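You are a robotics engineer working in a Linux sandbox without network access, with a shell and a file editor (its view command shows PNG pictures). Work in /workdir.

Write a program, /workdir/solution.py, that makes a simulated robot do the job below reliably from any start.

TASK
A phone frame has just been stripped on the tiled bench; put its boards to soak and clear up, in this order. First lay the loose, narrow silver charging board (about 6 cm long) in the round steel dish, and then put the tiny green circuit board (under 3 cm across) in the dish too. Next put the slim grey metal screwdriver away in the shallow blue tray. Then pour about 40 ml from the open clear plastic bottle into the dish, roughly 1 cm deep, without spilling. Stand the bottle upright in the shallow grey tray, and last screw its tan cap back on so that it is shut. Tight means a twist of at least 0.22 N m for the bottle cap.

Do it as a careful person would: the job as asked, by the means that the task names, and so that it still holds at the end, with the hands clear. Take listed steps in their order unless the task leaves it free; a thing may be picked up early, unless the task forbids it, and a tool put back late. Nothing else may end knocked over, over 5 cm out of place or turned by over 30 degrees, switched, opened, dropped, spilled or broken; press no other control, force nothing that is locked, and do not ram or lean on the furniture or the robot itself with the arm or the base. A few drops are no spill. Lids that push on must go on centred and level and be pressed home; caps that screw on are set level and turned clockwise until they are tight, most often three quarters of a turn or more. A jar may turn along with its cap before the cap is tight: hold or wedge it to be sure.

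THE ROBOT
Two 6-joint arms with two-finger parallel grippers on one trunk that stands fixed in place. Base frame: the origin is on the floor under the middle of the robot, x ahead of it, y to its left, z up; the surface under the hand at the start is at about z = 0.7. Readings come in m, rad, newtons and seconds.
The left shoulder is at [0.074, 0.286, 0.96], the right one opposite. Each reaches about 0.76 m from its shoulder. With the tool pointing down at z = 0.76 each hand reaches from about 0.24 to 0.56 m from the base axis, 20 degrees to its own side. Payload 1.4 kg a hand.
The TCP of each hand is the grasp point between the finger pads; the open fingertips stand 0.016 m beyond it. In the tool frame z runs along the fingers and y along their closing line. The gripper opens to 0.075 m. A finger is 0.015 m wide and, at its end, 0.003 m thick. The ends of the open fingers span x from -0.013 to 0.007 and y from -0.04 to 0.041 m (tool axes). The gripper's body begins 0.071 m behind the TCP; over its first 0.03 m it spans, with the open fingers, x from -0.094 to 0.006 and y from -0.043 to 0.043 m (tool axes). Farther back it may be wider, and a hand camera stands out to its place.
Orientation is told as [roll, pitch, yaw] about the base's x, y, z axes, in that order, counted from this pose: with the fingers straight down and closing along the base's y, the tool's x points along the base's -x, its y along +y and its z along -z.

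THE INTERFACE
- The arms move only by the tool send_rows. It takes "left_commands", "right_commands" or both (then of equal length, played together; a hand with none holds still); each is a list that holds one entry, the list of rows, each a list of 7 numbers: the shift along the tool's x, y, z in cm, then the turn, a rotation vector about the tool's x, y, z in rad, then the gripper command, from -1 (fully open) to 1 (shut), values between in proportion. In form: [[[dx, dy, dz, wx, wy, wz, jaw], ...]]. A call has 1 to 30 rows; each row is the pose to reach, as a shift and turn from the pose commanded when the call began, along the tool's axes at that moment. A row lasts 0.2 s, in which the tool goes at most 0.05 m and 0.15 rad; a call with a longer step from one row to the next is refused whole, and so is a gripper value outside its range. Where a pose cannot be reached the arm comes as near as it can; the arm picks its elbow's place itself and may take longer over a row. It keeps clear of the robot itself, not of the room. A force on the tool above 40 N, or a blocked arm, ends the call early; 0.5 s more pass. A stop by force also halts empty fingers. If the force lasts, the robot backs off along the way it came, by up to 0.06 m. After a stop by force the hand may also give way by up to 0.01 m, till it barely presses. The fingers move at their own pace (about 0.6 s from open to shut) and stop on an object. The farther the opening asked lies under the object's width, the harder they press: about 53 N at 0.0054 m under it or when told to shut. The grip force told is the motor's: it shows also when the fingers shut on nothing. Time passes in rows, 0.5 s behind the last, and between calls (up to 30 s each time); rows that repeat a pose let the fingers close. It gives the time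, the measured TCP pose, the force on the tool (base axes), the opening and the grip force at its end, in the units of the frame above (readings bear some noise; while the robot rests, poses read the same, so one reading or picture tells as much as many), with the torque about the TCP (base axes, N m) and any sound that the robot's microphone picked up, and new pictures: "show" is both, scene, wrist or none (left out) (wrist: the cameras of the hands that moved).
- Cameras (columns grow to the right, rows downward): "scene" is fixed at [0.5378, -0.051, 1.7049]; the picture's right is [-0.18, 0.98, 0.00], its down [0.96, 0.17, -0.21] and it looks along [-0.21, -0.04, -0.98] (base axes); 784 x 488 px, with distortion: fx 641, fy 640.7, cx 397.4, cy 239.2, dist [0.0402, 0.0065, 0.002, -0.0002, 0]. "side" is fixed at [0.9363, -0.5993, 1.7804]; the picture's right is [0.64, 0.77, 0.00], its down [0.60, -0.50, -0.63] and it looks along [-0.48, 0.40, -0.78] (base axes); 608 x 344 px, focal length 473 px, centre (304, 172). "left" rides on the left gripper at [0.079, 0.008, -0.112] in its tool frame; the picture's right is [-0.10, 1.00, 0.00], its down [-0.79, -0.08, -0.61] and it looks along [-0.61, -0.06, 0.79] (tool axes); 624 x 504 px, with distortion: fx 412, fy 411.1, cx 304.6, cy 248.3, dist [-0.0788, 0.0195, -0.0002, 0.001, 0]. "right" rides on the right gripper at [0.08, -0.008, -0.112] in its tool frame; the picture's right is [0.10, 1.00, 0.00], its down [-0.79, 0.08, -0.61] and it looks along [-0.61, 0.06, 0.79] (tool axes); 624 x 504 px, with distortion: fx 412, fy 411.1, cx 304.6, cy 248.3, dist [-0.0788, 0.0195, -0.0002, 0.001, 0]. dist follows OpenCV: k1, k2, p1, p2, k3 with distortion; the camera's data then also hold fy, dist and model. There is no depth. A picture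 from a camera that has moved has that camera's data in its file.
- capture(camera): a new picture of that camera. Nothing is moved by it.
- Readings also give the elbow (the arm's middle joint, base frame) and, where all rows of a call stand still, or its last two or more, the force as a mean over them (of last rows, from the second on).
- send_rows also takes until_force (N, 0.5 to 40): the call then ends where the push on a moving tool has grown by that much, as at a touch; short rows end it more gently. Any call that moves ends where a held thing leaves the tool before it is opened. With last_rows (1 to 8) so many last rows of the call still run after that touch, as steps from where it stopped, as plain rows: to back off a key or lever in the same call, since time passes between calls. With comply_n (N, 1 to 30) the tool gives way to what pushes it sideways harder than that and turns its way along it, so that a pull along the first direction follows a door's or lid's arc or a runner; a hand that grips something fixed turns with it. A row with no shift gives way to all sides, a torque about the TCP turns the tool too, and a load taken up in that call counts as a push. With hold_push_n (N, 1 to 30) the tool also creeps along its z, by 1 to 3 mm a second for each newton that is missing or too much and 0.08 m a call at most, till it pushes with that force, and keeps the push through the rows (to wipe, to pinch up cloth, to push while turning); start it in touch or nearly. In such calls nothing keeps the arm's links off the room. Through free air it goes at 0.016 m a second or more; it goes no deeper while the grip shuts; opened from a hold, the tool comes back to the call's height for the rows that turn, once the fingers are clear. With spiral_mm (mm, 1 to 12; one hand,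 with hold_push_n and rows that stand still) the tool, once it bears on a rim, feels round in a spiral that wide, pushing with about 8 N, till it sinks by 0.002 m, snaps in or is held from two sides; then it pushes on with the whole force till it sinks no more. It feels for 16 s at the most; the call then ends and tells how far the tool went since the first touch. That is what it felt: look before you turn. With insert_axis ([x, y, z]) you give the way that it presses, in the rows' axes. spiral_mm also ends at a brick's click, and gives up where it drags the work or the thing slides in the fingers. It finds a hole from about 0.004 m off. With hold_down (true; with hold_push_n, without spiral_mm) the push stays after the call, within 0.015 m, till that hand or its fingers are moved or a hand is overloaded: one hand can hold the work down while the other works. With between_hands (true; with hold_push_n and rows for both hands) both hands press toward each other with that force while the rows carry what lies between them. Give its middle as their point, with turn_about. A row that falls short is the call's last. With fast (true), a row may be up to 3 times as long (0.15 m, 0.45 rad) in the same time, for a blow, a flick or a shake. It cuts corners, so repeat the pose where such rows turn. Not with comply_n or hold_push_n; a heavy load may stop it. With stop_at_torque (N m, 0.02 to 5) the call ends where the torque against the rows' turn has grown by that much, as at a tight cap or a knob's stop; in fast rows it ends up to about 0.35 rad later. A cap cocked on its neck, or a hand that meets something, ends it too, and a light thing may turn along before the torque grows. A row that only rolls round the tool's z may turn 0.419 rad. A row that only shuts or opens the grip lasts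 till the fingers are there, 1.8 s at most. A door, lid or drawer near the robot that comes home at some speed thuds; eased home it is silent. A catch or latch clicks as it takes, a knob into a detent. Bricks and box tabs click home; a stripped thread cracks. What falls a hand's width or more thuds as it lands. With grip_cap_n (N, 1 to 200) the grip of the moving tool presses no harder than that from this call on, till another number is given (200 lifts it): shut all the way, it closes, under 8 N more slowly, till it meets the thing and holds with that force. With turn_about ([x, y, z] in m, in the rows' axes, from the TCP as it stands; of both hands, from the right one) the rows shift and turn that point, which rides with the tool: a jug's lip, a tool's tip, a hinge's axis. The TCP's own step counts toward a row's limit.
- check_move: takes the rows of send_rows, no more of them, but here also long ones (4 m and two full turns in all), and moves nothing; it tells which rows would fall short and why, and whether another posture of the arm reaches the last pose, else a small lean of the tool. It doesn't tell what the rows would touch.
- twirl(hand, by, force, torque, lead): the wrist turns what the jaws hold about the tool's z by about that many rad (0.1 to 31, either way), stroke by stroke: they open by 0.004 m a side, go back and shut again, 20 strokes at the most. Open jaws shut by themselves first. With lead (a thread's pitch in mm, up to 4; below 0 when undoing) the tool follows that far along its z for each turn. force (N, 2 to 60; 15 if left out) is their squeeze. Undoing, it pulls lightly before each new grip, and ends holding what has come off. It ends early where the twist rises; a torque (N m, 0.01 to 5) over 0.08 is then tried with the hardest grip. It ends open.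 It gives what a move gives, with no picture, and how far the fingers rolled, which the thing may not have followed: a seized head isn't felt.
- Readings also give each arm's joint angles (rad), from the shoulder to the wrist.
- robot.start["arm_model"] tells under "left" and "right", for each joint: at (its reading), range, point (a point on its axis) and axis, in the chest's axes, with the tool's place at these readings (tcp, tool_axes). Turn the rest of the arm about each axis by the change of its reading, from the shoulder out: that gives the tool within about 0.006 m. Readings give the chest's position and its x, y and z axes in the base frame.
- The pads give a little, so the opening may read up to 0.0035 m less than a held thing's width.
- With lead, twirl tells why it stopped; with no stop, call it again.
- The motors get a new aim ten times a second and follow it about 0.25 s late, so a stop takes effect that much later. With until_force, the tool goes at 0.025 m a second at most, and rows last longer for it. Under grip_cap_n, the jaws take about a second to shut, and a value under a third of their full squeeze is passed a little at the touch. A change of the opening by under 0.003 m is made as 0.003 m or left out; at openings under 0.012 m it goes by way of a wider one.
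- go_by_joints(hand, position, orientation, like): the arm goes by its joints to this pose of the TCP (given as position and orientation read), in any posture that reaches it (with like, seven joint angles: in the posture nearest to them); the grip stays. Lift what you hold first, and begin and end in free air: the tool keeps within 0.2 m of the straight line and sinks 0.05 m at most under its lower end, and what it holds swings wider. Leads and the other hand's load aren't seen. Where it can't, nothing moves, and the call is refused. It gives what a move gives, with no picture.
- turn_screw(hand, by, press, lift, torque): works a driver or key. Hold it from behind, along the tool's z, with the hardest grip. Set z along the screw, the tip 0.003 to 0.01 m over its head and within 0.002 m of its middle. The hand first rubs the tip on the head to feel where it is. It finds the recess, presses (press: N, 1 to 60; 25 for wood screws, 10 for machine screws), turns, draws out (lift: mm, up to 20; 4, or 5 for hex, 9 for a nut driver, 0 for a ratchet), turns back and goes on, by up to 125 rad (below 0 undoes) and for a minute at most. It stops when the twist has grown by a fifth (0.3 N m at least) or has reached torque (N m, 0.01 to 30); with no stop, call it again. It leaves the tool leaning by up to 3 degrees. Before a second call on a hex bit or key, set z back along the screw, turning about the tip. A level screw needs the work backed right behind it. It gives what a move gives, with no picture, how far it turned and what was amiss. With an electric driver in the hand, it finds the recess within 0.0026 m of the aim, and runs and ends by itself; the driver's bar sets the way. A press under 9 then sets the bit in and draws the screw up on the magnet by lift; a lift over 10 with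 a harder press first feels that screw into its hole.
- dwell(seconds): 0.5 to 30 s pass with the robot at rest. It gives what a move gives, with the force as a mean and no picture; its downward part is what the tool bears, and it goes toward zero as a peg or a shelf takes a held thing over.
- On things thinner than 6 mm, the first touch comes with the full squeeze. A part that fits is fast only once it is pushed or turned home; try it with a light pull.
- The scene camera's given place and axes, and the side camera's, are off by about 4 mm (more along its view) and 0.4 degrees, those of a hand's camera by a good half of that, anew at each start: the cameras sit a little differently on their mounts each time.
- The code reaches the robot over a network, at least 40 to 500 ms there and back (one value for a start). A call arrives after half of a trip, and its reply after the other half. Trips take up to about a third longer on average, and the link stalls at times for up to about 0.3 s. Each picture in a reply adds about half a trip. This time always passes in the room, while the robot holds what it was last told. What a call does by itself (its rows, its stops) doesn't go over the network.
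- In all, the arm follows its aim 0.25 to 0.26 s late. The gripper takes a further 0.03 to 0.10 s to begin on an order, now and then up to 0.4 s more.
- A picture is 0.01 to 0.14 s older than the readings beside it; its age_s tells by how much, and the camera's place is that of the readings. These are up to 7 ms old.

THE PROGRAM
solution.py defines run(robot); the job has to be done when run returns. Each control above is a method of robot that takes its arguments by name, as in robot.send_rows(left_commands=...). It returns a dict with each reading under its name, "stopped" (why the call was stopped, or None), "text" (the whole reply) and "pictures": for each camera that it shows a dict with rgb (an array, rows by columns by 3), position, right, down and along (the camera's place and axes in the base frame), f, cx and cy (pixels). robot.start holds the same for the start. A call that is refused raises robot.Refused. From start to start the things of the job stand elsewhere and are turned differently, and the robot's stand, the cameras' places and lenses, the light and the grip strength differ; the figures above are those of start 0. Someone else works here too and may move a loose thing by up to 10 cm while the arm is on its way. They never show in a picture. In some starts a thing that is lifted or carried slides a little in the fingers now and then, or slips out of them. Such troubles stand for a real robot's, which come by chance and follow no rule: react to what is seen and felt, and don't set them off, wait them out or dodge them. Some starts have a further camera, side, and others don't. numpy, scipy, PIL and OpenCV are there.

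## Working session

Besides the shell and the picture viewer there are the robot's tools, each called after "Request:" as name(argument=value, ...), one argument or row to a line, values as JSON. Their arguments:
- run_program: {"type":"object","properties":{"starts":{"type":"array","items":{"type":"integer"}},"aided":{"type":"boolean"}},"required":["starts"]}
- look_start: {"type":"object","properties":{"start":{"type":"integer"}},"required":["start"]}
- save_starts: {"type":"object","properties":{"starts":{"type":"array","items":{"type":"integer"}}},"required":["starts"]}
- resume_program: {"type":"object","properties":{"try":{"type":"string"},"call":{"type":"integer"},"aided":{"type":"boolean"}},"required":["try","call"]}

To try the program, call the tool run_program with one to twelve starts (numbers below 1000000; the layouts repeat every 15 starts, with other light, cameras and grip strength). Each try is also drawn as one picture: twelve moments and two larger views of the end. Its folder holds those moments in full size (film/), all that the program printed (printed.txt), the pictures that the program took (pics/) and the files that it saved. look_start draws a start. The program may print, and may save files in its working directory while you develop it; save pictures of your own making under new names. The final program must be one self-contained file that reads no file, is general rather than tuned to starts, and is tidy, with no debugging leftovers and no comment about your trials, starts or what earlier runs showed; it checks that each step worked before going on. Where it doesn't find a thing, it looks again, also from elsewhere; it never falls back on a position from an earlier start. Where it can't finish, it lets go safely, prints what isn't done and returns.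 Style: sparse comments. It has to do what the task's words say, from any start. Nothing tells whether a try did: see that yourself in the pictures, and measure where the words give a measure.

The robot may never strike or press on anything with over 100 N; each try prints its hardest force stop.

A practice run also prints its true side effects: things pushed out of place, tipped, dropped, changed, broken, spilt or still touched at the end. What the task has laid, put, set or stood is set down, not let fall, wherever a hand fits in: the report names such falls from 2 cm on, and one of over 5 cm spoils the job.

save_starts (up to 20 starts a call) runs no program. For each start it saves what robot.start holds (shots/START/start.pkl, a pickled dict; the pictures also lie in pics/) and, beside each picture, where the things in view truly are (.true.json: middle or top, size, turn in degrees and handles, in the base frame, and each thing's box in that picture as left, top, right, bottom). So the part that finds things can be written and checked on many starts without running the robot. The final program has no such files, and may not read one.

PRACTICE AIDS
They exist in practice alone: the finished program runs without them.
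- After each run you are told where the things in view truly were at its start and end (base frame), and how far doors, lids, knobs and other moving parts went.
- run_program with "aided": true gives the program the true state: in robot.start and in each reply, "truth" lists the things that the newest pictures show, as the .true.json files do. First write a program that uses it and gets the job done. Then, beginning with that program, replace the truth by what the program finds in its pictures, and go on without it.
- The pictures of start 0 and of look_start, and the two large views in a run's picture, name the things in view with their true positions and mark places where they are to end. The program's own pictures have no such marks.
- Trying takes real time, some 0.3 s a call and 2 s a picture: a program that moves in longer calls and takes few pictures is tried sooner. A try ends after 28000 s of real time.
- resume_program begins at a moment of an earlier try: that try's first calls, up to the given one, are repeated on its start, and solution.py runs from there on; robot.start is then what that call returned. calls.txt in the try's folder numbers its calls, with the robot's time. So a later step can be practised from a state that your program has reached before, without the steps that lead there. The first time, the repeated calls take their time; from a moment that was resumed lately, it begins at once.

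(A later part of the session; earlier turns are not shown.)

```bash
cd /workdir/dev; ls; wc -l p_*.py; cat b.sh mk.sh; cat p_kin.py p_arm.py p_view.py
```

```text
A.txt
B.txt
b.sh
bak1
base.py
cal.pkl
calib.pkl
ds.py
e1.py
e10.py
e11.py
e12.py
e13.py
e14.py
e15.py
e16.py
e17.py
e2.py
e3.py
e4.py
e5.py
e6.py
e7.py
e8.py
e9.py
ed.py
kin.py
lay.py
lib.py
lv.py
mk.sh
mkset.py
mont.py
nt.sh
old
p_arm.py
p_cap.py
p_eyes.py
p_job.py
p_kin.py
p_plan.py
p_pour.py
p_run.py
p_view.py
p_world.py
pours.pkl
pours.py
pr.sh
rp.py
set.pkl
st.py
state.py
t1.py
t10.py
t11.py
t12.py
t13.py
t14.py
t15.py
t16.py
t17.py
t18.py
t19.py
t2.py
t20.py
t21.py
t22.py
t23.py
t24.py
t25.py
t26.py
t27.py
t28.py
t29.py
t3.py
t30.py
t31.py
t32.py
t33.py
t34.py
t35.py
t36.py
t37.py
t38.py
t4.py
t40.py
t41.py
t42.py
t43.py
t44.py
t45.py
t46.py
t47.py
t48.py
t5.py
t50.py
t51.py
t52.py
t53.py
t54.py
t55.py
t56.py
t57.py
t58.py
t59.py
t6.py
t60.py
t61.py
t62.py
t63.py
t64.py
t65.py
t66.py
t67.py
t68.py
t7.py
t8.py
t9.py
tr.sh
tr2.py
tr_blue tray.pkl
tr_bottle.pkl
tr_can.pkl
tr_cap.pkl
tr_charger.pkl
tr_chip.pkl
tr_dish.pkl
tr_grey tray.pkl
tr_phone.pkl
tr_screwdriver.pkl
train.py
trainA.pkl
trainB.pkl
views0.pkl
views0f.pkl
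vw.py
wlooks.py
x1.py
x2.py
x3.py
x4.py
x5.py
x6.py
x7.py
x8.py
x9.py
xarm.py
xcom.py
xlib.py
xlog.py
xrun.py
y1.py
y2.py
y3.py
y4.py
y5.py
y6.py
y7.py
y8.py
y8_.py
y9.py
  157 p_arm.py
  146 p_cap.py
  135 p_eyes.py
  221 p_job.py
  132 p_kin.py
  137 p_plan.py
  228 p_pour.py
   22 p_run.py
  276 p_view.py
  165 p_world.py
 1619 total
#!/bin/bash
cd /workdir/dev; ./mk.sh p_kin.py p_arm.py p_view.py p_world.py p_plan.py p_eyes.py p_job.py p_pour.py p_cap.py p_run.py xrun.py ${1:-y5.py}; python -m pyflakes ../solution.py 2>/dev/null | head; python -c "import ast;ast.parse(open('../solution.py').read())"
#!/bin/bash
cd /workdir/dev; cat "$@" > ../solution.py
"""Put two phone boards to soak, clear the screwdriver away, pour, and cap the bottle."""
import collections
import contextlib
import copy
import functools
import itertools

import cv2
import numpy as np
from scipy.ndimage import gaussian_filter1d, map_coordinates, median_filter
from scipy.spatial import KDTree
from scipy.spatial.transform import Rotation

HANDS = ("left", "right")
JOINTS = [0, 1, 3, 4, 5, 6]
BENCH = 0.70
UP = np.array([0.0, 0.0, 1.0])
DOWN_POSE = np.diag([-1.0, 1.0, -1.0])
FULL_OPENING = 0.075
rad, norm = np.radians, np.linalg.norm


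class Trouble(Exception):
    pass


class Stopped(Trouble):
    pass


def turn(v):
    v = np.asarray(v, float)
    return Rotation.from_rotvec(v.reshape(-1, 3)).as_matrix().reshape(v.shape[:-1] + (3, 3))


def turn_about(axis, angle):
    return turn(np.multiply.outer(np.asarray(angle, float), axis))


def rotvec(R):
    return Rotation.from_matrix(R.reshape(-1, 3, 3)).as_rotvec().reshape(R.shape[:-1])


def flip(R):
    return np.swapaxes(R, -1, -2)


def grid(*axes):
    return [values.ravel() for values in np.meshgrid(*axes, indexing="ij")]


def heading(angle):
    return np.stack([np.cos(angle), np.sin(angle), 0 * angle], -1)


def wrap(angle):
    return (angle + np.pi) % (2 * np.pi) - np.pi


def nearest_rotation(M):
    u, _, v = np.linalg.svd(M)
    return u @ v


def bearing(v):
    return np.arctan2(v[..., 1], v[..., 0])


def cheapest(cost, failure):
    if not np.isfinite(np.min(cost)):
        raise Trouble(failure)
    return np.argmin(cost)


def tool_axes(yaw, lean=0.0):
    """Fingers down, closing across the heading yaw, tips leaning toward that heading."""
    return turn_about(UP, yaw) @ turn_about([0, -1.0, 0], lean) @ DOWN_POSE


class Chain:
    """Forward and closed-form inverse kinematics of one arm."""

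    def __init__(self, start, hand):
        model = start["arm_model"][hand]
        C, origin = np.array(start["chest axes"]).T, np.array(start["chest position"])
        self.zero = np.array(model["at"])[JOINTS]
        self.limits = np.array(model["range"])[JOINTS]
        self.axes = np.array(model["axis"])[JOINTS] @ C.T
        self.axes /= norm(self.axes, axis=1)[:, None]
        self.points = np.array(model["point"])[JOINTS] @ C.T + origin
        self.tcp = C @ model["tcp"] + origin
        self.frame = nearest_rotation(C @ np.array(model["tool_axes"]).T)
        self.level = np.array([0, 0, np.pi / 2, 0, np.pi / 2, 0])
        p, R, A, P = self.forward(self.level)
        self.base, self.level_frame = P[0] * [1, 1, 0], R
        self.signs = np.sign([A[0, 2], 1, 1, 1, A[4, 2], A[5, 0]])
        wrist = np.array([P[4, 0], P[5, 1], P[5, 2]])
        self.wrist = R.T @ (wrist - p)
        self.shoulder = complex(P[1, 0] - P[0, 0], P[1, 2])
        self.upper, self.fore = (complex(*(P[i + 1] - P[i])[::2]) for i in (1, 2))
        self.link = wrist[0] - P[3, 0]

    def forward(self, q):
        """Tool place and axes, joint axes and points on them, for any stack of joint angles."""
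        turns = np.moveaxis(turn(self.axes * (q - self.zero)[..., None]), -3, 0)
        R, t, A, P = np.eye(3) + 0 * turns[0], 0, [], []
        for axis, point, r in zip(self.axes, self.points, turns):
            A.append(R @ axis)
            P.append(R @ point + t)
            R = R @ r
            t = P[-1] - R @ point
        return R @ self.tcp + t, R @ self.frame, np.stack(A, -2), np.stack(P, -2)

    def slack(self, q):
        return np.minimum(q - self.limits[:, 0], self.limits[:, 1] - q).min(-1)

    def inverse(self, p, R):
        """Joints for any stack of poses, and how far they stay from their limits (rad)."""
        w = p + R @ self.wrist - self.base
        swing = bearing(w)
        M = turn_about(UP, -swing) @ R @ self.level_frame.T
        pitch = np.arctan2(-M[..., 2, 0], M[..., 0, 0])
        side = np.arcsin(np.clip(M[..., 1, 0], -1, 1))
        roll = np.arctan2(-M[..., 1, 2], M[..., 1, 1])
        d = np.hypot(w[..., 0], w[..., 1]) + 1j * w[..., 2] - self.link * np.exp(-1j * pitch) - self.shoulder
        a, b = abs(self.upper), abs(self.fore)
        cos = (abs(d) ** 2 - a * a - b * b) / (2 * a * b)
        bend = np.arccos(np.clip(cos, -1, 1))
        q2 = wrap(np.angle(self.upper) - np.angle(d) + np.angle(a + b * np.exp(-1j * bend)))
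        q3 = bend + np.angle(self.fore) - np.angle(self.upper)
        q = np.stack([swing, q2, q3, wrap(pitch - q2 - q3), side, roll], -1) * self.signs + self.level
        return q, np.minimum(self.slack(q), np.where(cos < 1, bend - 0.3, 0.7 - cos))


class Arm(Chain):
    """An arm whose true joints differ from their readings, and whose joints stick."""

    WEIGHTS = np.triu(np.ones((6, 5)), -1) * [1.5, 1.0, 0.45, 0.4, 0.7] * 9.8
    STIFFNESS = np.array([80.0, 80, 80, 10, 10, 10])
    PLAY = rad(0.18)
    # Joint offsets, sag under load, twist of the camera's mount, shift of the base.
    USUAL_FAULTS = np.r_[np.zeros(6), rad([0, 0, 0.1, 0.65, 0.65, 0]), np.zeros(6)]
    FAULT_SPREAD = np.r_[rad([0.5, 0.8, 1, 3, 1.5, 2.5, 0.01, 0.04, 0.1, 0.3, 0.4, 0.2, 0.3, 0.3, 0.3]), [0.006] * 3]

    def __init__(self, robot, hand):
        super().__init__(robot.start, hand)
        self.robot, self.hand, self.faults = robot, hand, self.USUAL_FAULTS.copy()
        self.offset, self.sag, self.twist, self.stray = np.split(self.faults, [6, 12, 15])
        self.push, self.play, self.jaw, self.q, self.hold = 0.0, 0.0, -1.0, None, None
        self.read(robot.start)
        self.aim = self.q.copy()
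        (p, R, A, P), picture = self.forward(self.q), robot.start["pictures"][hand]
        self.home = np.cross(A, p - P).T
        self.eye = self.told_eye = R.T @ (picture["position"] - p)
        self.lens = nearest_rotation(R.T @ np.column_stack([picture["right"], picture["down"], picture["along"]]))

    def read(self, state):
        self.state = state
        R = Rotation.from_euler("xyz", self.value("orientation")).as_matrix() @ DOWN_POSE
        q, fine = self.value("joint angles")[JOINTS], self.inverse(self.value("position"), R)[0]
        q = (q + fine) / 2 if abs(fine - q).max() < 0.006 else q
        if self.q is not None:
            self.play = float(np.clip(self.play + (q[0] - self.q[0]) / self.PLAY, -1, 1))
        self.q = q

    def value(self, name):
        return np.array(self.state[f"{self.hand}_{name}"])

    @property
    def width(self):
        return float(self.value("grip_width"))

    @property
    def holds(self):
        return bool(self.hold) and self.width > 0.004 and self.value("grasp_force") > 3

    def is_near(self, p, R):
        here, frame = self.pose()
        return norm(here - p) < 0.012 and norm(rotvec(frame @ R.T)) < 0.25

    def load(self, q):
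        """Rough gravity torque on each joint."""
        p, R, A, P = self.forward(q)
        hand = (p + R @ [-0.03, 0, -0.09])[..., None, :]
        centres = np.concatenate([(P[..., 1:4, :] + P[..., 2:5, :]) / 2, P[..., 5:, :], hand], -2)
        return (A * np.cross(UP, self.WEIGHTS @ centres - self.WEIGHTS.sum(1)[:, None] * P)).sum(-1)

    def error(self, q, play=0.0):
        return self.offset + self.sag * self.load(q) - np.eye(6)[0] * self.PLAY * play

    @property
    def shift(self):
        """Readings are nearly right about position at the first pose, whatever the offsets."""
        return self.stray - self.home @ self.offset

    def pose(self, q=None):
        p, R = self.forward(self.q + self.error(self.q, self.play) if q is None else q + self.error(q))[:2]
        return p + self.shift, R

    def reach(self, p, R):
        """The readings at which the tool truly has these poses, and the room left to the limits."""
        true, margin = self.inverse(p - self.shift, R)
        q = true - self.error(true - self.offset)
        return q, np.minimum(margin, self.slack(q))

    def solve(self, p, R):
        q, margin = self.reach(p, R)
        if margin < -0.03:
            raise Trouble(f"the {self.hand} arm cannot reach {np.round(p, 3)}")
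        q[0] += self.PLAY * np.clip(self.play + (q[0] + self.PLAY * self.play - self.q[0]) / self.PLAY * 3, -1, 1)
        return np.clip(q, self.limits[:, 0] + 0.015, self.limits[:, 1] - 0.015)

    def friction(self, q):
        return rad([0.2, 0.14, 0.2, 0.28, 0.24, 0.26] + abs(self.load(q)) * [0, 0.055, 0.03, 0.03, 0, 0])

    def spring(self, q, push):
        """How far past q the soft joints are commanded to press down with this force."""
        p, _, A, P = self.forward(q)
        return np.cross(A, p - P) @ UP * -push / self.STIFFNESS

    def rows(self, aims):
        (p0, R0), (p, R) = self.forward(self.aim)[:2], self.forward(np.array(aims))[:2]
        return np.c_[(p - p0) @ R0 * 100, rotvec(R0.T @ R), np.full(len(p), self.jaw)].tolist()

    def is_hindered(self, path):
        return "other arm" in self.robot.check_move(**{self.hand + "_commands": [self.rows(path)]})["text"]

    def send(self, rows, **options):
        try:
            self.read(self.robot.send_rows(**{self.hand + "_commands": [rows]}, **options))
        except self.robot.Refused as refusal:
            raise Stopped(f"a move of the {self.hand} arm was refused: {refusal}") from None
        stop = self.state["stopped"] or "out of reach" in self.state["text"] and "out of reach"
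        if stop:
            self.aim, self.push = self.q.copy(), 0.0
            raise Stopped(f"the {self.hand} arm was stopped: {stop}")

    def follow(self, path, push=0.0, **options):
        """Run through joint positions, commanding each joint ahead by its friction."""
        touch = push or self.push
        pushes = np.minimum(np.arange(1, len(path) + 1) / min(len(path), 4), 1) * (push - self.push) + self.push
        for first in range(0, len(path), 28):
            begin, last, aims, band = self.q, self.q.copy(), [], self.friction(self.q)
            lead = np.clip(self.aim - self.q - self.spring(self.q, self.push), -band, band)
            for q, force in zip(path[first:first + 28], pushes[first:]):
                moves = abs(q - last) > rad(0.06)
                lead = np.where(moves, np.sign(q - last) * self.friction(q), lead)
                last = np.where(moves, q, last)
                aim = np.clip(q + lead + self.spring(q, force), self.limits[:, 0] + 0.005, self.limits[:, 1] - 0.005)
                aims.append(aim)
            # A stop on torque takes its axis from the first row.
            self.send([[0, 0, 0, 0, 0, 0.02, self.jaw]] * ("stop_at_torque" in options) + self.rows(aims + [aim]), **options)
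            self.push, band, travel = force, self.friction(self.q), self.q - begin
            slid = (abs(travel) > rad(0.25)) & (travel * lead > 0)
            self.aim = aim if touch or self.hold else self.q + np.where(slid, lead, np.clip(aim - self.q, -band, band))

    def glide(self, corners, pace=1.0):
        """Go by joints through the corners, starting and ending gently."""
        fine = np.vstack([np.linspace(a, b, 20) for a, b in zip([self.q, *corners], corners)])
        p, R = self.forward(fine)[:2]
        steps = np.maximum(norm(np.diff(p, axis=0), axis=1) / 0.035, norm(rotvec(R[1:] @ flip(R[:-1])), axis=1) / 0.115)
        way = np.r_[0, np.cumsum(steps + 1e-9)] / pace
        speeds = np.minimum(np.arange(1, way[-1] + 4), np.arange(1, way[-1] + 4)[::-1]).clip(0, 3)
        self.follow(np.column_stack([np.interp(speeds.cumsum() / speeds.sum() * way[-1], way, joint) for joint in fine.T]))

    def line(self, p, R, step=0.02, swing=0.1, about=np.zeros(3), **options):
        p0, R0 = self.pose()
        w, a, b = rotvec(R @ R0.T), p0 + R0 @ about, p + R @ about
        n = int(max(norm(p - p0) / step, norm(w) / swing)) + 1
        frames = [(f, turn(w * f) @ R0) for f in np.arange(1, n + 1) / n]
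        self.follow([self.solve(a + (b - a) * f - M @ about, M) for f, M in frames], **options)

    def settle(self, p, R, tolerance=0.001, tries=4):
        for _ in range(tries):
            here, frame = self.pose()
            if norm(here - p) < tolerance and norm(rotvec(frame @ R.T)) < tolerance * 8:
                break
            self.line(p, R)

    def land(self, p, R, push):
        """Come down till the fingertips touch, and only then press, since pressing in the air drifts sideways."""
        self.line(p + UP * 0.007, R, step=0.012)
        self.settle(p + UP * 0.007, R, 0.0015, 3)
        self.line(p - UP * 0.002, R, step=0.002)
        self.follow([self.solve(p - UP * 0.002, R)] * 4, push=push)

    def grip(self, width, rows=3, **options):
        self.jaw = float(np.clip(1 - 2 * width / FULL_OPENING, -1, 1))
        self.send([[0, 0, 0, 0, 0, 0, self.jaw]] * rows, **options)


def rounded(length, width, radius):
    arcs = np.linspace(0, np.pi / 2, 9) + np.arange(4)[:, None] * np.pi / 2
    corners = np.array([[1, 1], [-1, 1], [-1, -1], [1, -1]]) * [length / 2 - radius, width / 2 - radius]
    return (corners[:, None] + radius * heading(arcs)[..., :2]).reshape(-1, 2)


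def disc(radius):
    return rounded(2 * radius, 2 * radius, radius)


def along(line, count):
    """Evenly spaced points of a polyline, and its directions there."""
    way = np.r_[0, np.cumsum(norm(np.diff(line, axis=0), axis=1) + 1e-9)]
    at = (np.arange(count) + 0.5) / count * way[-1]
    before, points, after = (np.column_stack([np.interp(at + d, way, c) for c in line.T]) for d in (-3e-4, 0, 3e-4))
< truncated lines 484-495 >
...lf.step = 0.003 if self.radius > 0.06 else 0.002 if tall else 0.0015
        self.half = int((self.radius + 0.016) / self.step)
        closed = np.c_[self.outline, np.zeros(len(self.outline))][np.r_[:len(self.outline), 0]]
        self.points, self.tangents = along(closed, int(np.clip(self.radius * 1600, 48, 100)))
        self.normals = np.cross(self.tangents, UP)

    @functools.cache
    def stamps(self, yaw):
        """Kernels that average over the outline's directions, its inside and its surroundings."""
        M, size = turn_about(UP, yaw)[:2].T, (2 * self.half + 1,) * 2
        rim, body = np.zeros(size, complex), np.zeros(size, np.uint8)
        points, normals, weights = self.points, self.normals, np.ones(len(self.points)) / len(self.points)
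        length, width = self.outline.max(0)
        if length > 3 * width:
            # A slim thing's sides end with it, unlike a joint between tiles.
            x, y = grid(np.outer([-1, 1], length + np.linspace(0.004, 0.014, 8)), [-width, width])
            points, normals = np.r_[points, np.c_[x, y, 0 * x]], np.r_[normals, heading(0 * x + np.pi / 2)]
            weights = np.r_[weights, 0 * x - 0.7 / len(x)]
        np.add.at(rim, tuple(np.int32(np.round(points @ M / self.step + self.half)).T), (normals @ M @ [1, 1j]) ** 2 * weights)
        cv2.fillPoly(body, [np.int32((self.outline @ M[:2] / self.step + self.half)[:, ::-1] * 16)], 1, shift=4)
        depth = (cv2.distanceTransform(body, cv2.DIST_L2, 5) - cv2.distanceTransform(1 - body, cv2.DIST_L2, 5)) * self.step
        inside, around = depth > min(0.004, depth.max() / 3), (depth < -0.005) & (depth > -0.014)
        return [np.float32(kernel) for kernel in (rim.real, rim.imag, inside / inside.sum(), around / around.sum())]


CHIP = [(12.6, -12.3), (14.2, 5.9), (10.8, 11.5), (-8.2, 12.3), (-13.4, 4.3), (-14.2, -1.3), (-8.4, -1.5), (-7.4, -7.7), (0.6, -11.3)]
DRIVER = [(-49.5, -4.2), (17, -4.2), (21.5, -2.8), (30.5, -2.2), (30.5, -0.8), (49.5, -0.8)]
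BOTTLE = np.array([(35.1, 0, 50), (35.1, 0, 103), (28, 0, 118), (12.2, 0, 133), (12.2, 0, 156)]) / 1000
SHAPES = {
    "blue tray": Shape(rounded(0.1889, 0.1291, 0.012), 0.0234, 180, taper=0.0043, wall=0.007),
    "grey tray": Shape(rounded(0.1883, 0.1285, 0.012), 0.0234, 180, taper=0.0043, wall=0.007),
    "phone": Shape(rounded(0.1494, 0.0717, 0.0096), 0.0044, 180, taper=0),
    "dish": Shape(disc(0.0433), 0.0318, 0, wall=0.007),
    "can": Shape(disc(0.027), 0.02, 0, tall=0.14),
    "bottle": Shape(disc(0.0355), 0.02, 0, tall=0.156),
    "chip": Shape(np.array(CHIP) / 1000, 0.001, 360),
    "cap": Shape(disc(0.016), 0.022, 0, taper=0),
    "charger": Shape(rounded(0.062, 0.016, 0.003), 0.002, 180),
    "screwdriver": Shape(np.array(DRIVER + [(x, -y) for x, y in DRIVER[::-1]]) / 1000, 0.004, 360),
}
#LOOKS
LOOKS = {
    "blue tray": (-2.4, dict(edge=0.7, hard=0.8), dict(blue=4.8),
                  dict()),
    "grey tray": (-4.4, dict(edge=2.8, hard=2.6), dict(blue=-2, grey=3.6, dark=2.1, black=-1.5),
                  dict(grey=-3.3)),
    "phone": (-4.3, dict(edge=1.7, hard=1.5), dict(tan=-3.2, dark=2, black=-0.9, busy=1.1),
              dict(tan=4.1, bright=-2.5, hidden=1.6)),
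    "dish": (-6.4, dict(edge=2.6, hard=3.7), dict(grey=2.2, tan=-1.2, bright=1.8, busy=3.1, hidden=1.3),
             dict(grey=-1.5, hidden=1.8)),
    "can": (-6.9, dict(edge=3.8, hard=3.6), dict(tan=0.9, green=-2.2, red=0.8, sharp=6.5),
            dict(green=-2.9, dark=0.8, black=-2, sharp=2.1, hidden=1.5)),
    "bottle": (-2.3, dict(edge=4.8, hard=2.7), dict(grey=2.2, tan=-1.9, black=-1.6),
               dict(grey=-2.7, tan=2.5, black=-2, busy=-0.6, sharp=-1.4, hidden=-2.3)),
    "chip": (-2.4, dict(edge=3.2), dict(grey=-0.9, green=2.5, sharp=0.9),
             dict(tan=-2, busy=-1.9)),
    "cap": (-2.6, dict(edge=4.5, hard=2.9), dict(tan=1, dark=-3.2, busy=-1, hidden=-1.2),
            dict(tan=-2.3, dark=1.8, black=-2.9, busy=-1.6, hidden=-1.1)),
    "charger": (-2.7, dict(edge=1.1, hard=3.1), dict(grey=2.7, tan=-2.1, dark=-9.8, busy=3.3, sharp=2),
                dict(blue=-5.2, grey=-6.4, bright=-4.5, busy=-7, hidden=-3.9)),
    "screwdriver": (-4.5, dict(edge=2.1), dict(grey=2.3, tan=-4, dark=5.1, bright=1.9, black=-3.1, sharp=2.5),
                    dict(grey=-5.6, tan=-2, dark=-6.7, black=-5, busy=4.2, hidden=-6.9)),
}
#END


def ramp(value, low, high):
    return np.clip((value - low) / (high - low), 0, 1)


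class View:
    """A picture as log brightness, blueness and greenness, with the pose of its camera."""

    MIX = np.array([[0.33, 0.34, 0.33], [-1, 0, 1], [-0.5, 1, -0.5]], np.float32)

    def __init__(self, picture):
        light = np.log(cv2.GaussianBlur(picture["rgb"].astype(np.float32), (0, 0), 0.7) + 10)
        self.image = light @ self.MIX.T
        self.free = np.ones(light.shape[:2], np.uint8)
        self.focus = np.array([picture["f"], picture.get("fy", picture["f"])])
        self.centre = np.array([picture["cx"], picture["cy"]])
        self.dist = np.array(picture.get("dist", np.zeros(5)))
        self.t = np.array(picture["position"], float)
        self.R = nearest_rotation(np.column_stack([picture["right"], picture["down"], picture["along"]]))
        self.given, self.arm, self.matches = (self.t, self.R), None, []
        self.noise, self.spread = np.zeros(6), np.repeat([0.005, rad(0.45)], 3)
        cv2.rectangle(self.free, (0, 0), self.free.shape[::-1], 0, 7)
        self.place()

    def tint(self):
        """The bench's colour in this picture."""
        pixels = self.project(np.moveaxis(np.mgrid[0.25:0.7:0.005, -0.45:0.45:0.005, BENCH:BENCH + 0.1], 0, -1)[:, :, 0])
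        colours = self.sample(pixels)[self.shows(pixels)]
        colours = colours[colours[:, 1] <= np.percentile(colours[:, 1], 60)] if len(colours) else np.zeros((1, 3))
        return np.float32([np.percentile(colours[:, 0], 75), *np.median(colours[:, 1:], 0)])

    def place(self):
        self.t, self.R = self.given[0] + self.noise[:3], turn(self.noise[3:]) @ self.given[1]

    def project(self, points):
        c = (points - self.t) @ self.R
        x, y = np.moveaxis(np.clip(c[..., :2] / np.maximum(c[..., 2:], 1e-3), -1.3, 1.3), -1, 0)
        k1, k2, p1, p2, k3 = self.dist
        r = x * x + y * y
        scale = 1 + r * (k1 + r * (k2 + r * k3))
        bent = [x * scale + 2 * p1 * x * y + p2 * (r + 2 * x * x), y * scale + 2 * p2 * x * y + p1 * (r + 2 * y * y)]
        return np.stack(bent, -1) * self.focus + self.centre

    def shows(self, pixels):
        return map_coordinates(self.free, [pixels[..., 1], pixels[..., 0]], order=0) > 0

    def sample(self, pixels, image=None):
        u = pixels.astype(np.float32)
        image = self.image if image is None else image
        return cv2.remap(image, u[..., 0], u[..., 1], cv2.INTER_LINEAR, borderMode=cv2.BORDER_REPLICATE)

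    def cover(self, mask, points, margin, value=0):
        hull = cv2.convexHull(np.int32(np.round(self.project(points))))
        cv2.fillConvexPoly(mask, hull, value)
        return cv2.polylines(mask, [hull], True, 0, 2 * margin + 1)

    def hide(self, centres, radii):
        for pixel, radius in zip(self.project(centres), radii * self.focus[0] / ((centres - self.t) @ self.R[:, 2])):
            cv2.circle(self.free, np.int32(pixel), int(radius) + 3, 0, -1)

    def slopes(self, points, shift):
        return (self.project(points + shift * 1e-4) - self.project(points)) / 1e-4

    def match(self, points, tangents, reach, polarity=None):
        """Which of the points have an edge within reach pixels, that edge's pixel, and its normal."""
        pixels, way = self.project(points), self.slopes(points, tangents)
        way /= norm(way, axis=1)[:, None] + 1e-9
        normals, steps = way[:, ::-1] * [1, -1], np.arange(-reach - 0.75, reach + 0.8, 0.25)
        lines = pixels[:, None] + steps[:, None] * normals[:, None]
        profile = sum(self.sample(lines + side * way[:, None]) for side in (-1.5, 0, 1.5)) / 3
        change = profile[:, 6:] - profile[:, :-6]
        strength = norm(change, axis=2) if polarity is None else change @ polarity
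        peak = np.pad((strength[:, 1:-1] >= strength[:, 2:]) & (strength[:, 1:-1] >= strength[:, :-2]), [(0, 0), (1, 1)])
        strength = strength * peak
        best = (strength * np.exp(-0.5 * (steps[3:-3] / reach) ** 2)).argmax(1)
        rows = np.arange(len(points))
        good = (strength[rows, best] > 0.03) & self.shows(pixels) & self.shows(lines[rows, best + 3])
        return good, lines[rows, best + 3][good], normals[good]

    def misfit(self, points, pixels, normals):
        """Distances to matched edges in pixels, and their change for a shift of the points."""
        gain = np.stack([(self.slopes(points, axis) * normals).sum(1) for axis in np.eye(3)], 1)
        return ((self.project(points) - pixels) * normals).sum(1), gain

    def without(self, things):
        """The usable pixels, less these things; a tray's floor stays."""
        free = self.free.copy()
        for thing in things:
            shape = thing.shape
            rims = [thing.carry(shape.points + UP * z) for z in (0, shape.top)]
            if ((np.vstack(rims) - self.t) @ self.R[:, 2]).min() < 0.01:
                continue
            clear = np.ones_like(free)
            self.cover(clear, np.vstack(rims), 3)
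            if "tray" in thing.name:
                inner = [thing.carry(shape.points - shape.normals * 0.008 + UP * z) for z in (0, shape.top)]
                clear |= np.bitwise_and(*[self.cover(np.zeros_like(free), rim, 1, 1) for rim in inner])
            free &= clear
        return free

    def bench_front(self):
        """The x at which the bench begins: the farthest of the strong steps that run right across."""
        x = np.arange(0.14, 0.42, 0.002)
        pixels = self.project(np.dstack(np.broadcast_arrays(x[:, None], np.arange(-0.3, 0.4, 0.004), BENCH)))
        plan = median_filter(self.sample(pixels), (9, 1, 1))
        steps = np.ma.median(np.ma.array(norm(plan[4:] - plan[:-4], axis=2), mask=~self.shows(pixels[2:-2])), 1).filled(0)
        return x[2:-2][steps > 0.75 * steps.max()].max() - 0.002

    def cues(self, low, high, z, step, free):
        """Cue maps of the level plane at height z, rows along x and columns along y."""
        x, y = np.meshgrid(*(np.arange(a, b, step) for a, b in zip(low, high)), indexing="ij")
        pixels = self.project(np.dstack([x, y, np.full(x.shape, z)]))
        seen = self.sample(pixels, free) > 0
        if seen.sum() < 200:
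            return None
        zoom = np.median(norm(np.diff(pixels, axis=1), axis=2)[seen[:, 1:]])
        plan = self.sample(pixels, cv2.GaussianBlur(self.image, (0, 0), max(zoom * 0.4, 0.1)))
        shade, blue, green = np.moveaxis(plan - self.tint, 2, 0)
        slope = (cv2.Sobel(plan, -1, 0, 1) + 1j * cv2.Sobel(plan, -1, 1, 0)) / 8
        edge = slope[..., 0] ** 2 + 0.5 * slope[..., 1] ** 2 + slope[..., 2] ** 2
        grain = 9 * np.median(abs(edge[seen]))
        faint, sharp = (edge / (abs(edge) + max(min(grain, 0.03 ** 2), least ** 2)) for least in (0.014, 0.05))
        level = np.uint8(np.clip(np.where(seen, shade, np.median(shade[seen])) * 60 + 180, 0, 255))
        light = shade + 3 - cv2.medianBlur(level, int(0.025 / step) * 2 + 1) / 60
        maps = dict(blue=ramp(blue, 0.6, 1.0), grey=ramp(blue, 0.05, 0.2) - ramp(blue, 0.6, 1.0), tan=ramp(-blue, 0, 0.12),
                    green=ramp(green, 0.03, 0.14) * ramp(-blue, -0.6, -0.4), red=ramp(-green, 0.2, 0.4),
                    dark=ramp(-light, 0.08, 0.5), bright=ramp(light, 0.05, 0.3), black=ramp(-shade, 0.5, 1.1),
                    busy=abs(faint), sharp=abs(sharp), hidden=0 * light, edge=faint, hard=sharp)
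        return {name: np.where(seen, m, name == "hidden") for name, m in maps.items()}, np.dstack([x, y])

    def scores(self, name, low, high, free, front=0.0):
        """For each place in the box, how well the thing fits there, and its pose; what lies off the bench does not count."""
        shape, (bias, rim, inside, around) = SHAPES[name], LOOKS[name]
        pad, layers = shape.half * shape.step, 0
        for z in shape.levels:
            found = self.cues(np.subtract(low, pad), np.add(high, pad), BENCH + z, shape.step, free)
            if found is None:
                return np.array([-9.0]), np.zeros((1, 3))
            maps, places = found
            edge, body, ring = (sum(weight * maps[cue] for cue, weight in cues.items()) + 0 * maps["busy"] for cues in (rim, inside, around))
            ring = np.where(places[..., 0] > front + 0.005, ring, np.median(ring[maps["hidden"] == 0]))
            layers += np.float32([edge.real, edge.imag, body, ring]) / len(shape.levels)
        best, yaws = np.full(places.shape[:2], -99.0), np.zeros(places.shape[:2])
        for yaw in np.linspace(0, shape.period, int(shape.period * shape.radius / shape.step / 2.6) + 1, endpoint=False):
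            score = sum(cv2.filter2D(layer, -1, kernel) for layer, kernel in zip(layers, shape.stamps(yaw)))
            yaws[score > best], best = yaw, np.maximum(score, best)
        best -= 9 * ramp(front - places[..., 0], -0.008, 0.016)
        core = np.s_[shape.half:-shape.half, shape.half:-shape.half]
        return best[core].ravel() + bias, np.dstack([places, yaws])[core].reshape(-1, 3)


FINGER_EDGE = np.array([[-32.5, -0.5, -25], [-5.9, -0.5, 12.5], [6.5, -0.5, 12.5], [6.5, 2, 12.5], [6.5, 6.6, -13.6], [6.5, 19.9, -45]]) / 1000
FINGER_BULK = np.vstack([FINGER_EDGE, [[-0.056, 0, -0.058], [0.0065, 0.024, -0.058]]])


def finger(points, side, width):
    return (points + [0, width / 2, 0]) * [1, side, 1]


class HandView(View):
    """A picture from a hand's camera, placed by the arm's calibration."""

    def __init__(self, picture, arm):
        self.q, self.play, self.width = arm.q, arm.play, arm.width
        super().__init__(picture)
        self.arm, self.spread = arm, np.repeat([0.0004, rad(0.06)], 3)
        self.place()
        for side in (-1, 1):
            self.cover(self.free, self.tcp + finger(FINGER_BULK, side, self.width) @ self.axes.T, 6)
        self.free[int(0.73 * len(self.free)):] = 0

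    def place(self):
        arm = self.arm
        if arm:
            p, R, A, P = arm.forward(self.q + arm.error(self.q, self.play))
            holder = R @ turn(arm.twist)
            eye, self.axes = holder @ arm.eye, turn(self.noise[3:]) @ holder
            self.t, self.R = p + eye + arm.shift + self.noise[:3], self.axes @ arm.lens
            self.tcp = self.t - self.axes @ arm.eye
            joints, zero = np.vstack([np.cross(A, p + eye - P).T, A.T]), np.zeros((3, 6))
            self.moves = np.hstack([joints - np.vstack([arm.home, zero]), joints * arm.load(self.q),
                                    np.vstack([np.cross(R.T, eye).T, R]), np.eye(6, 3)])
```

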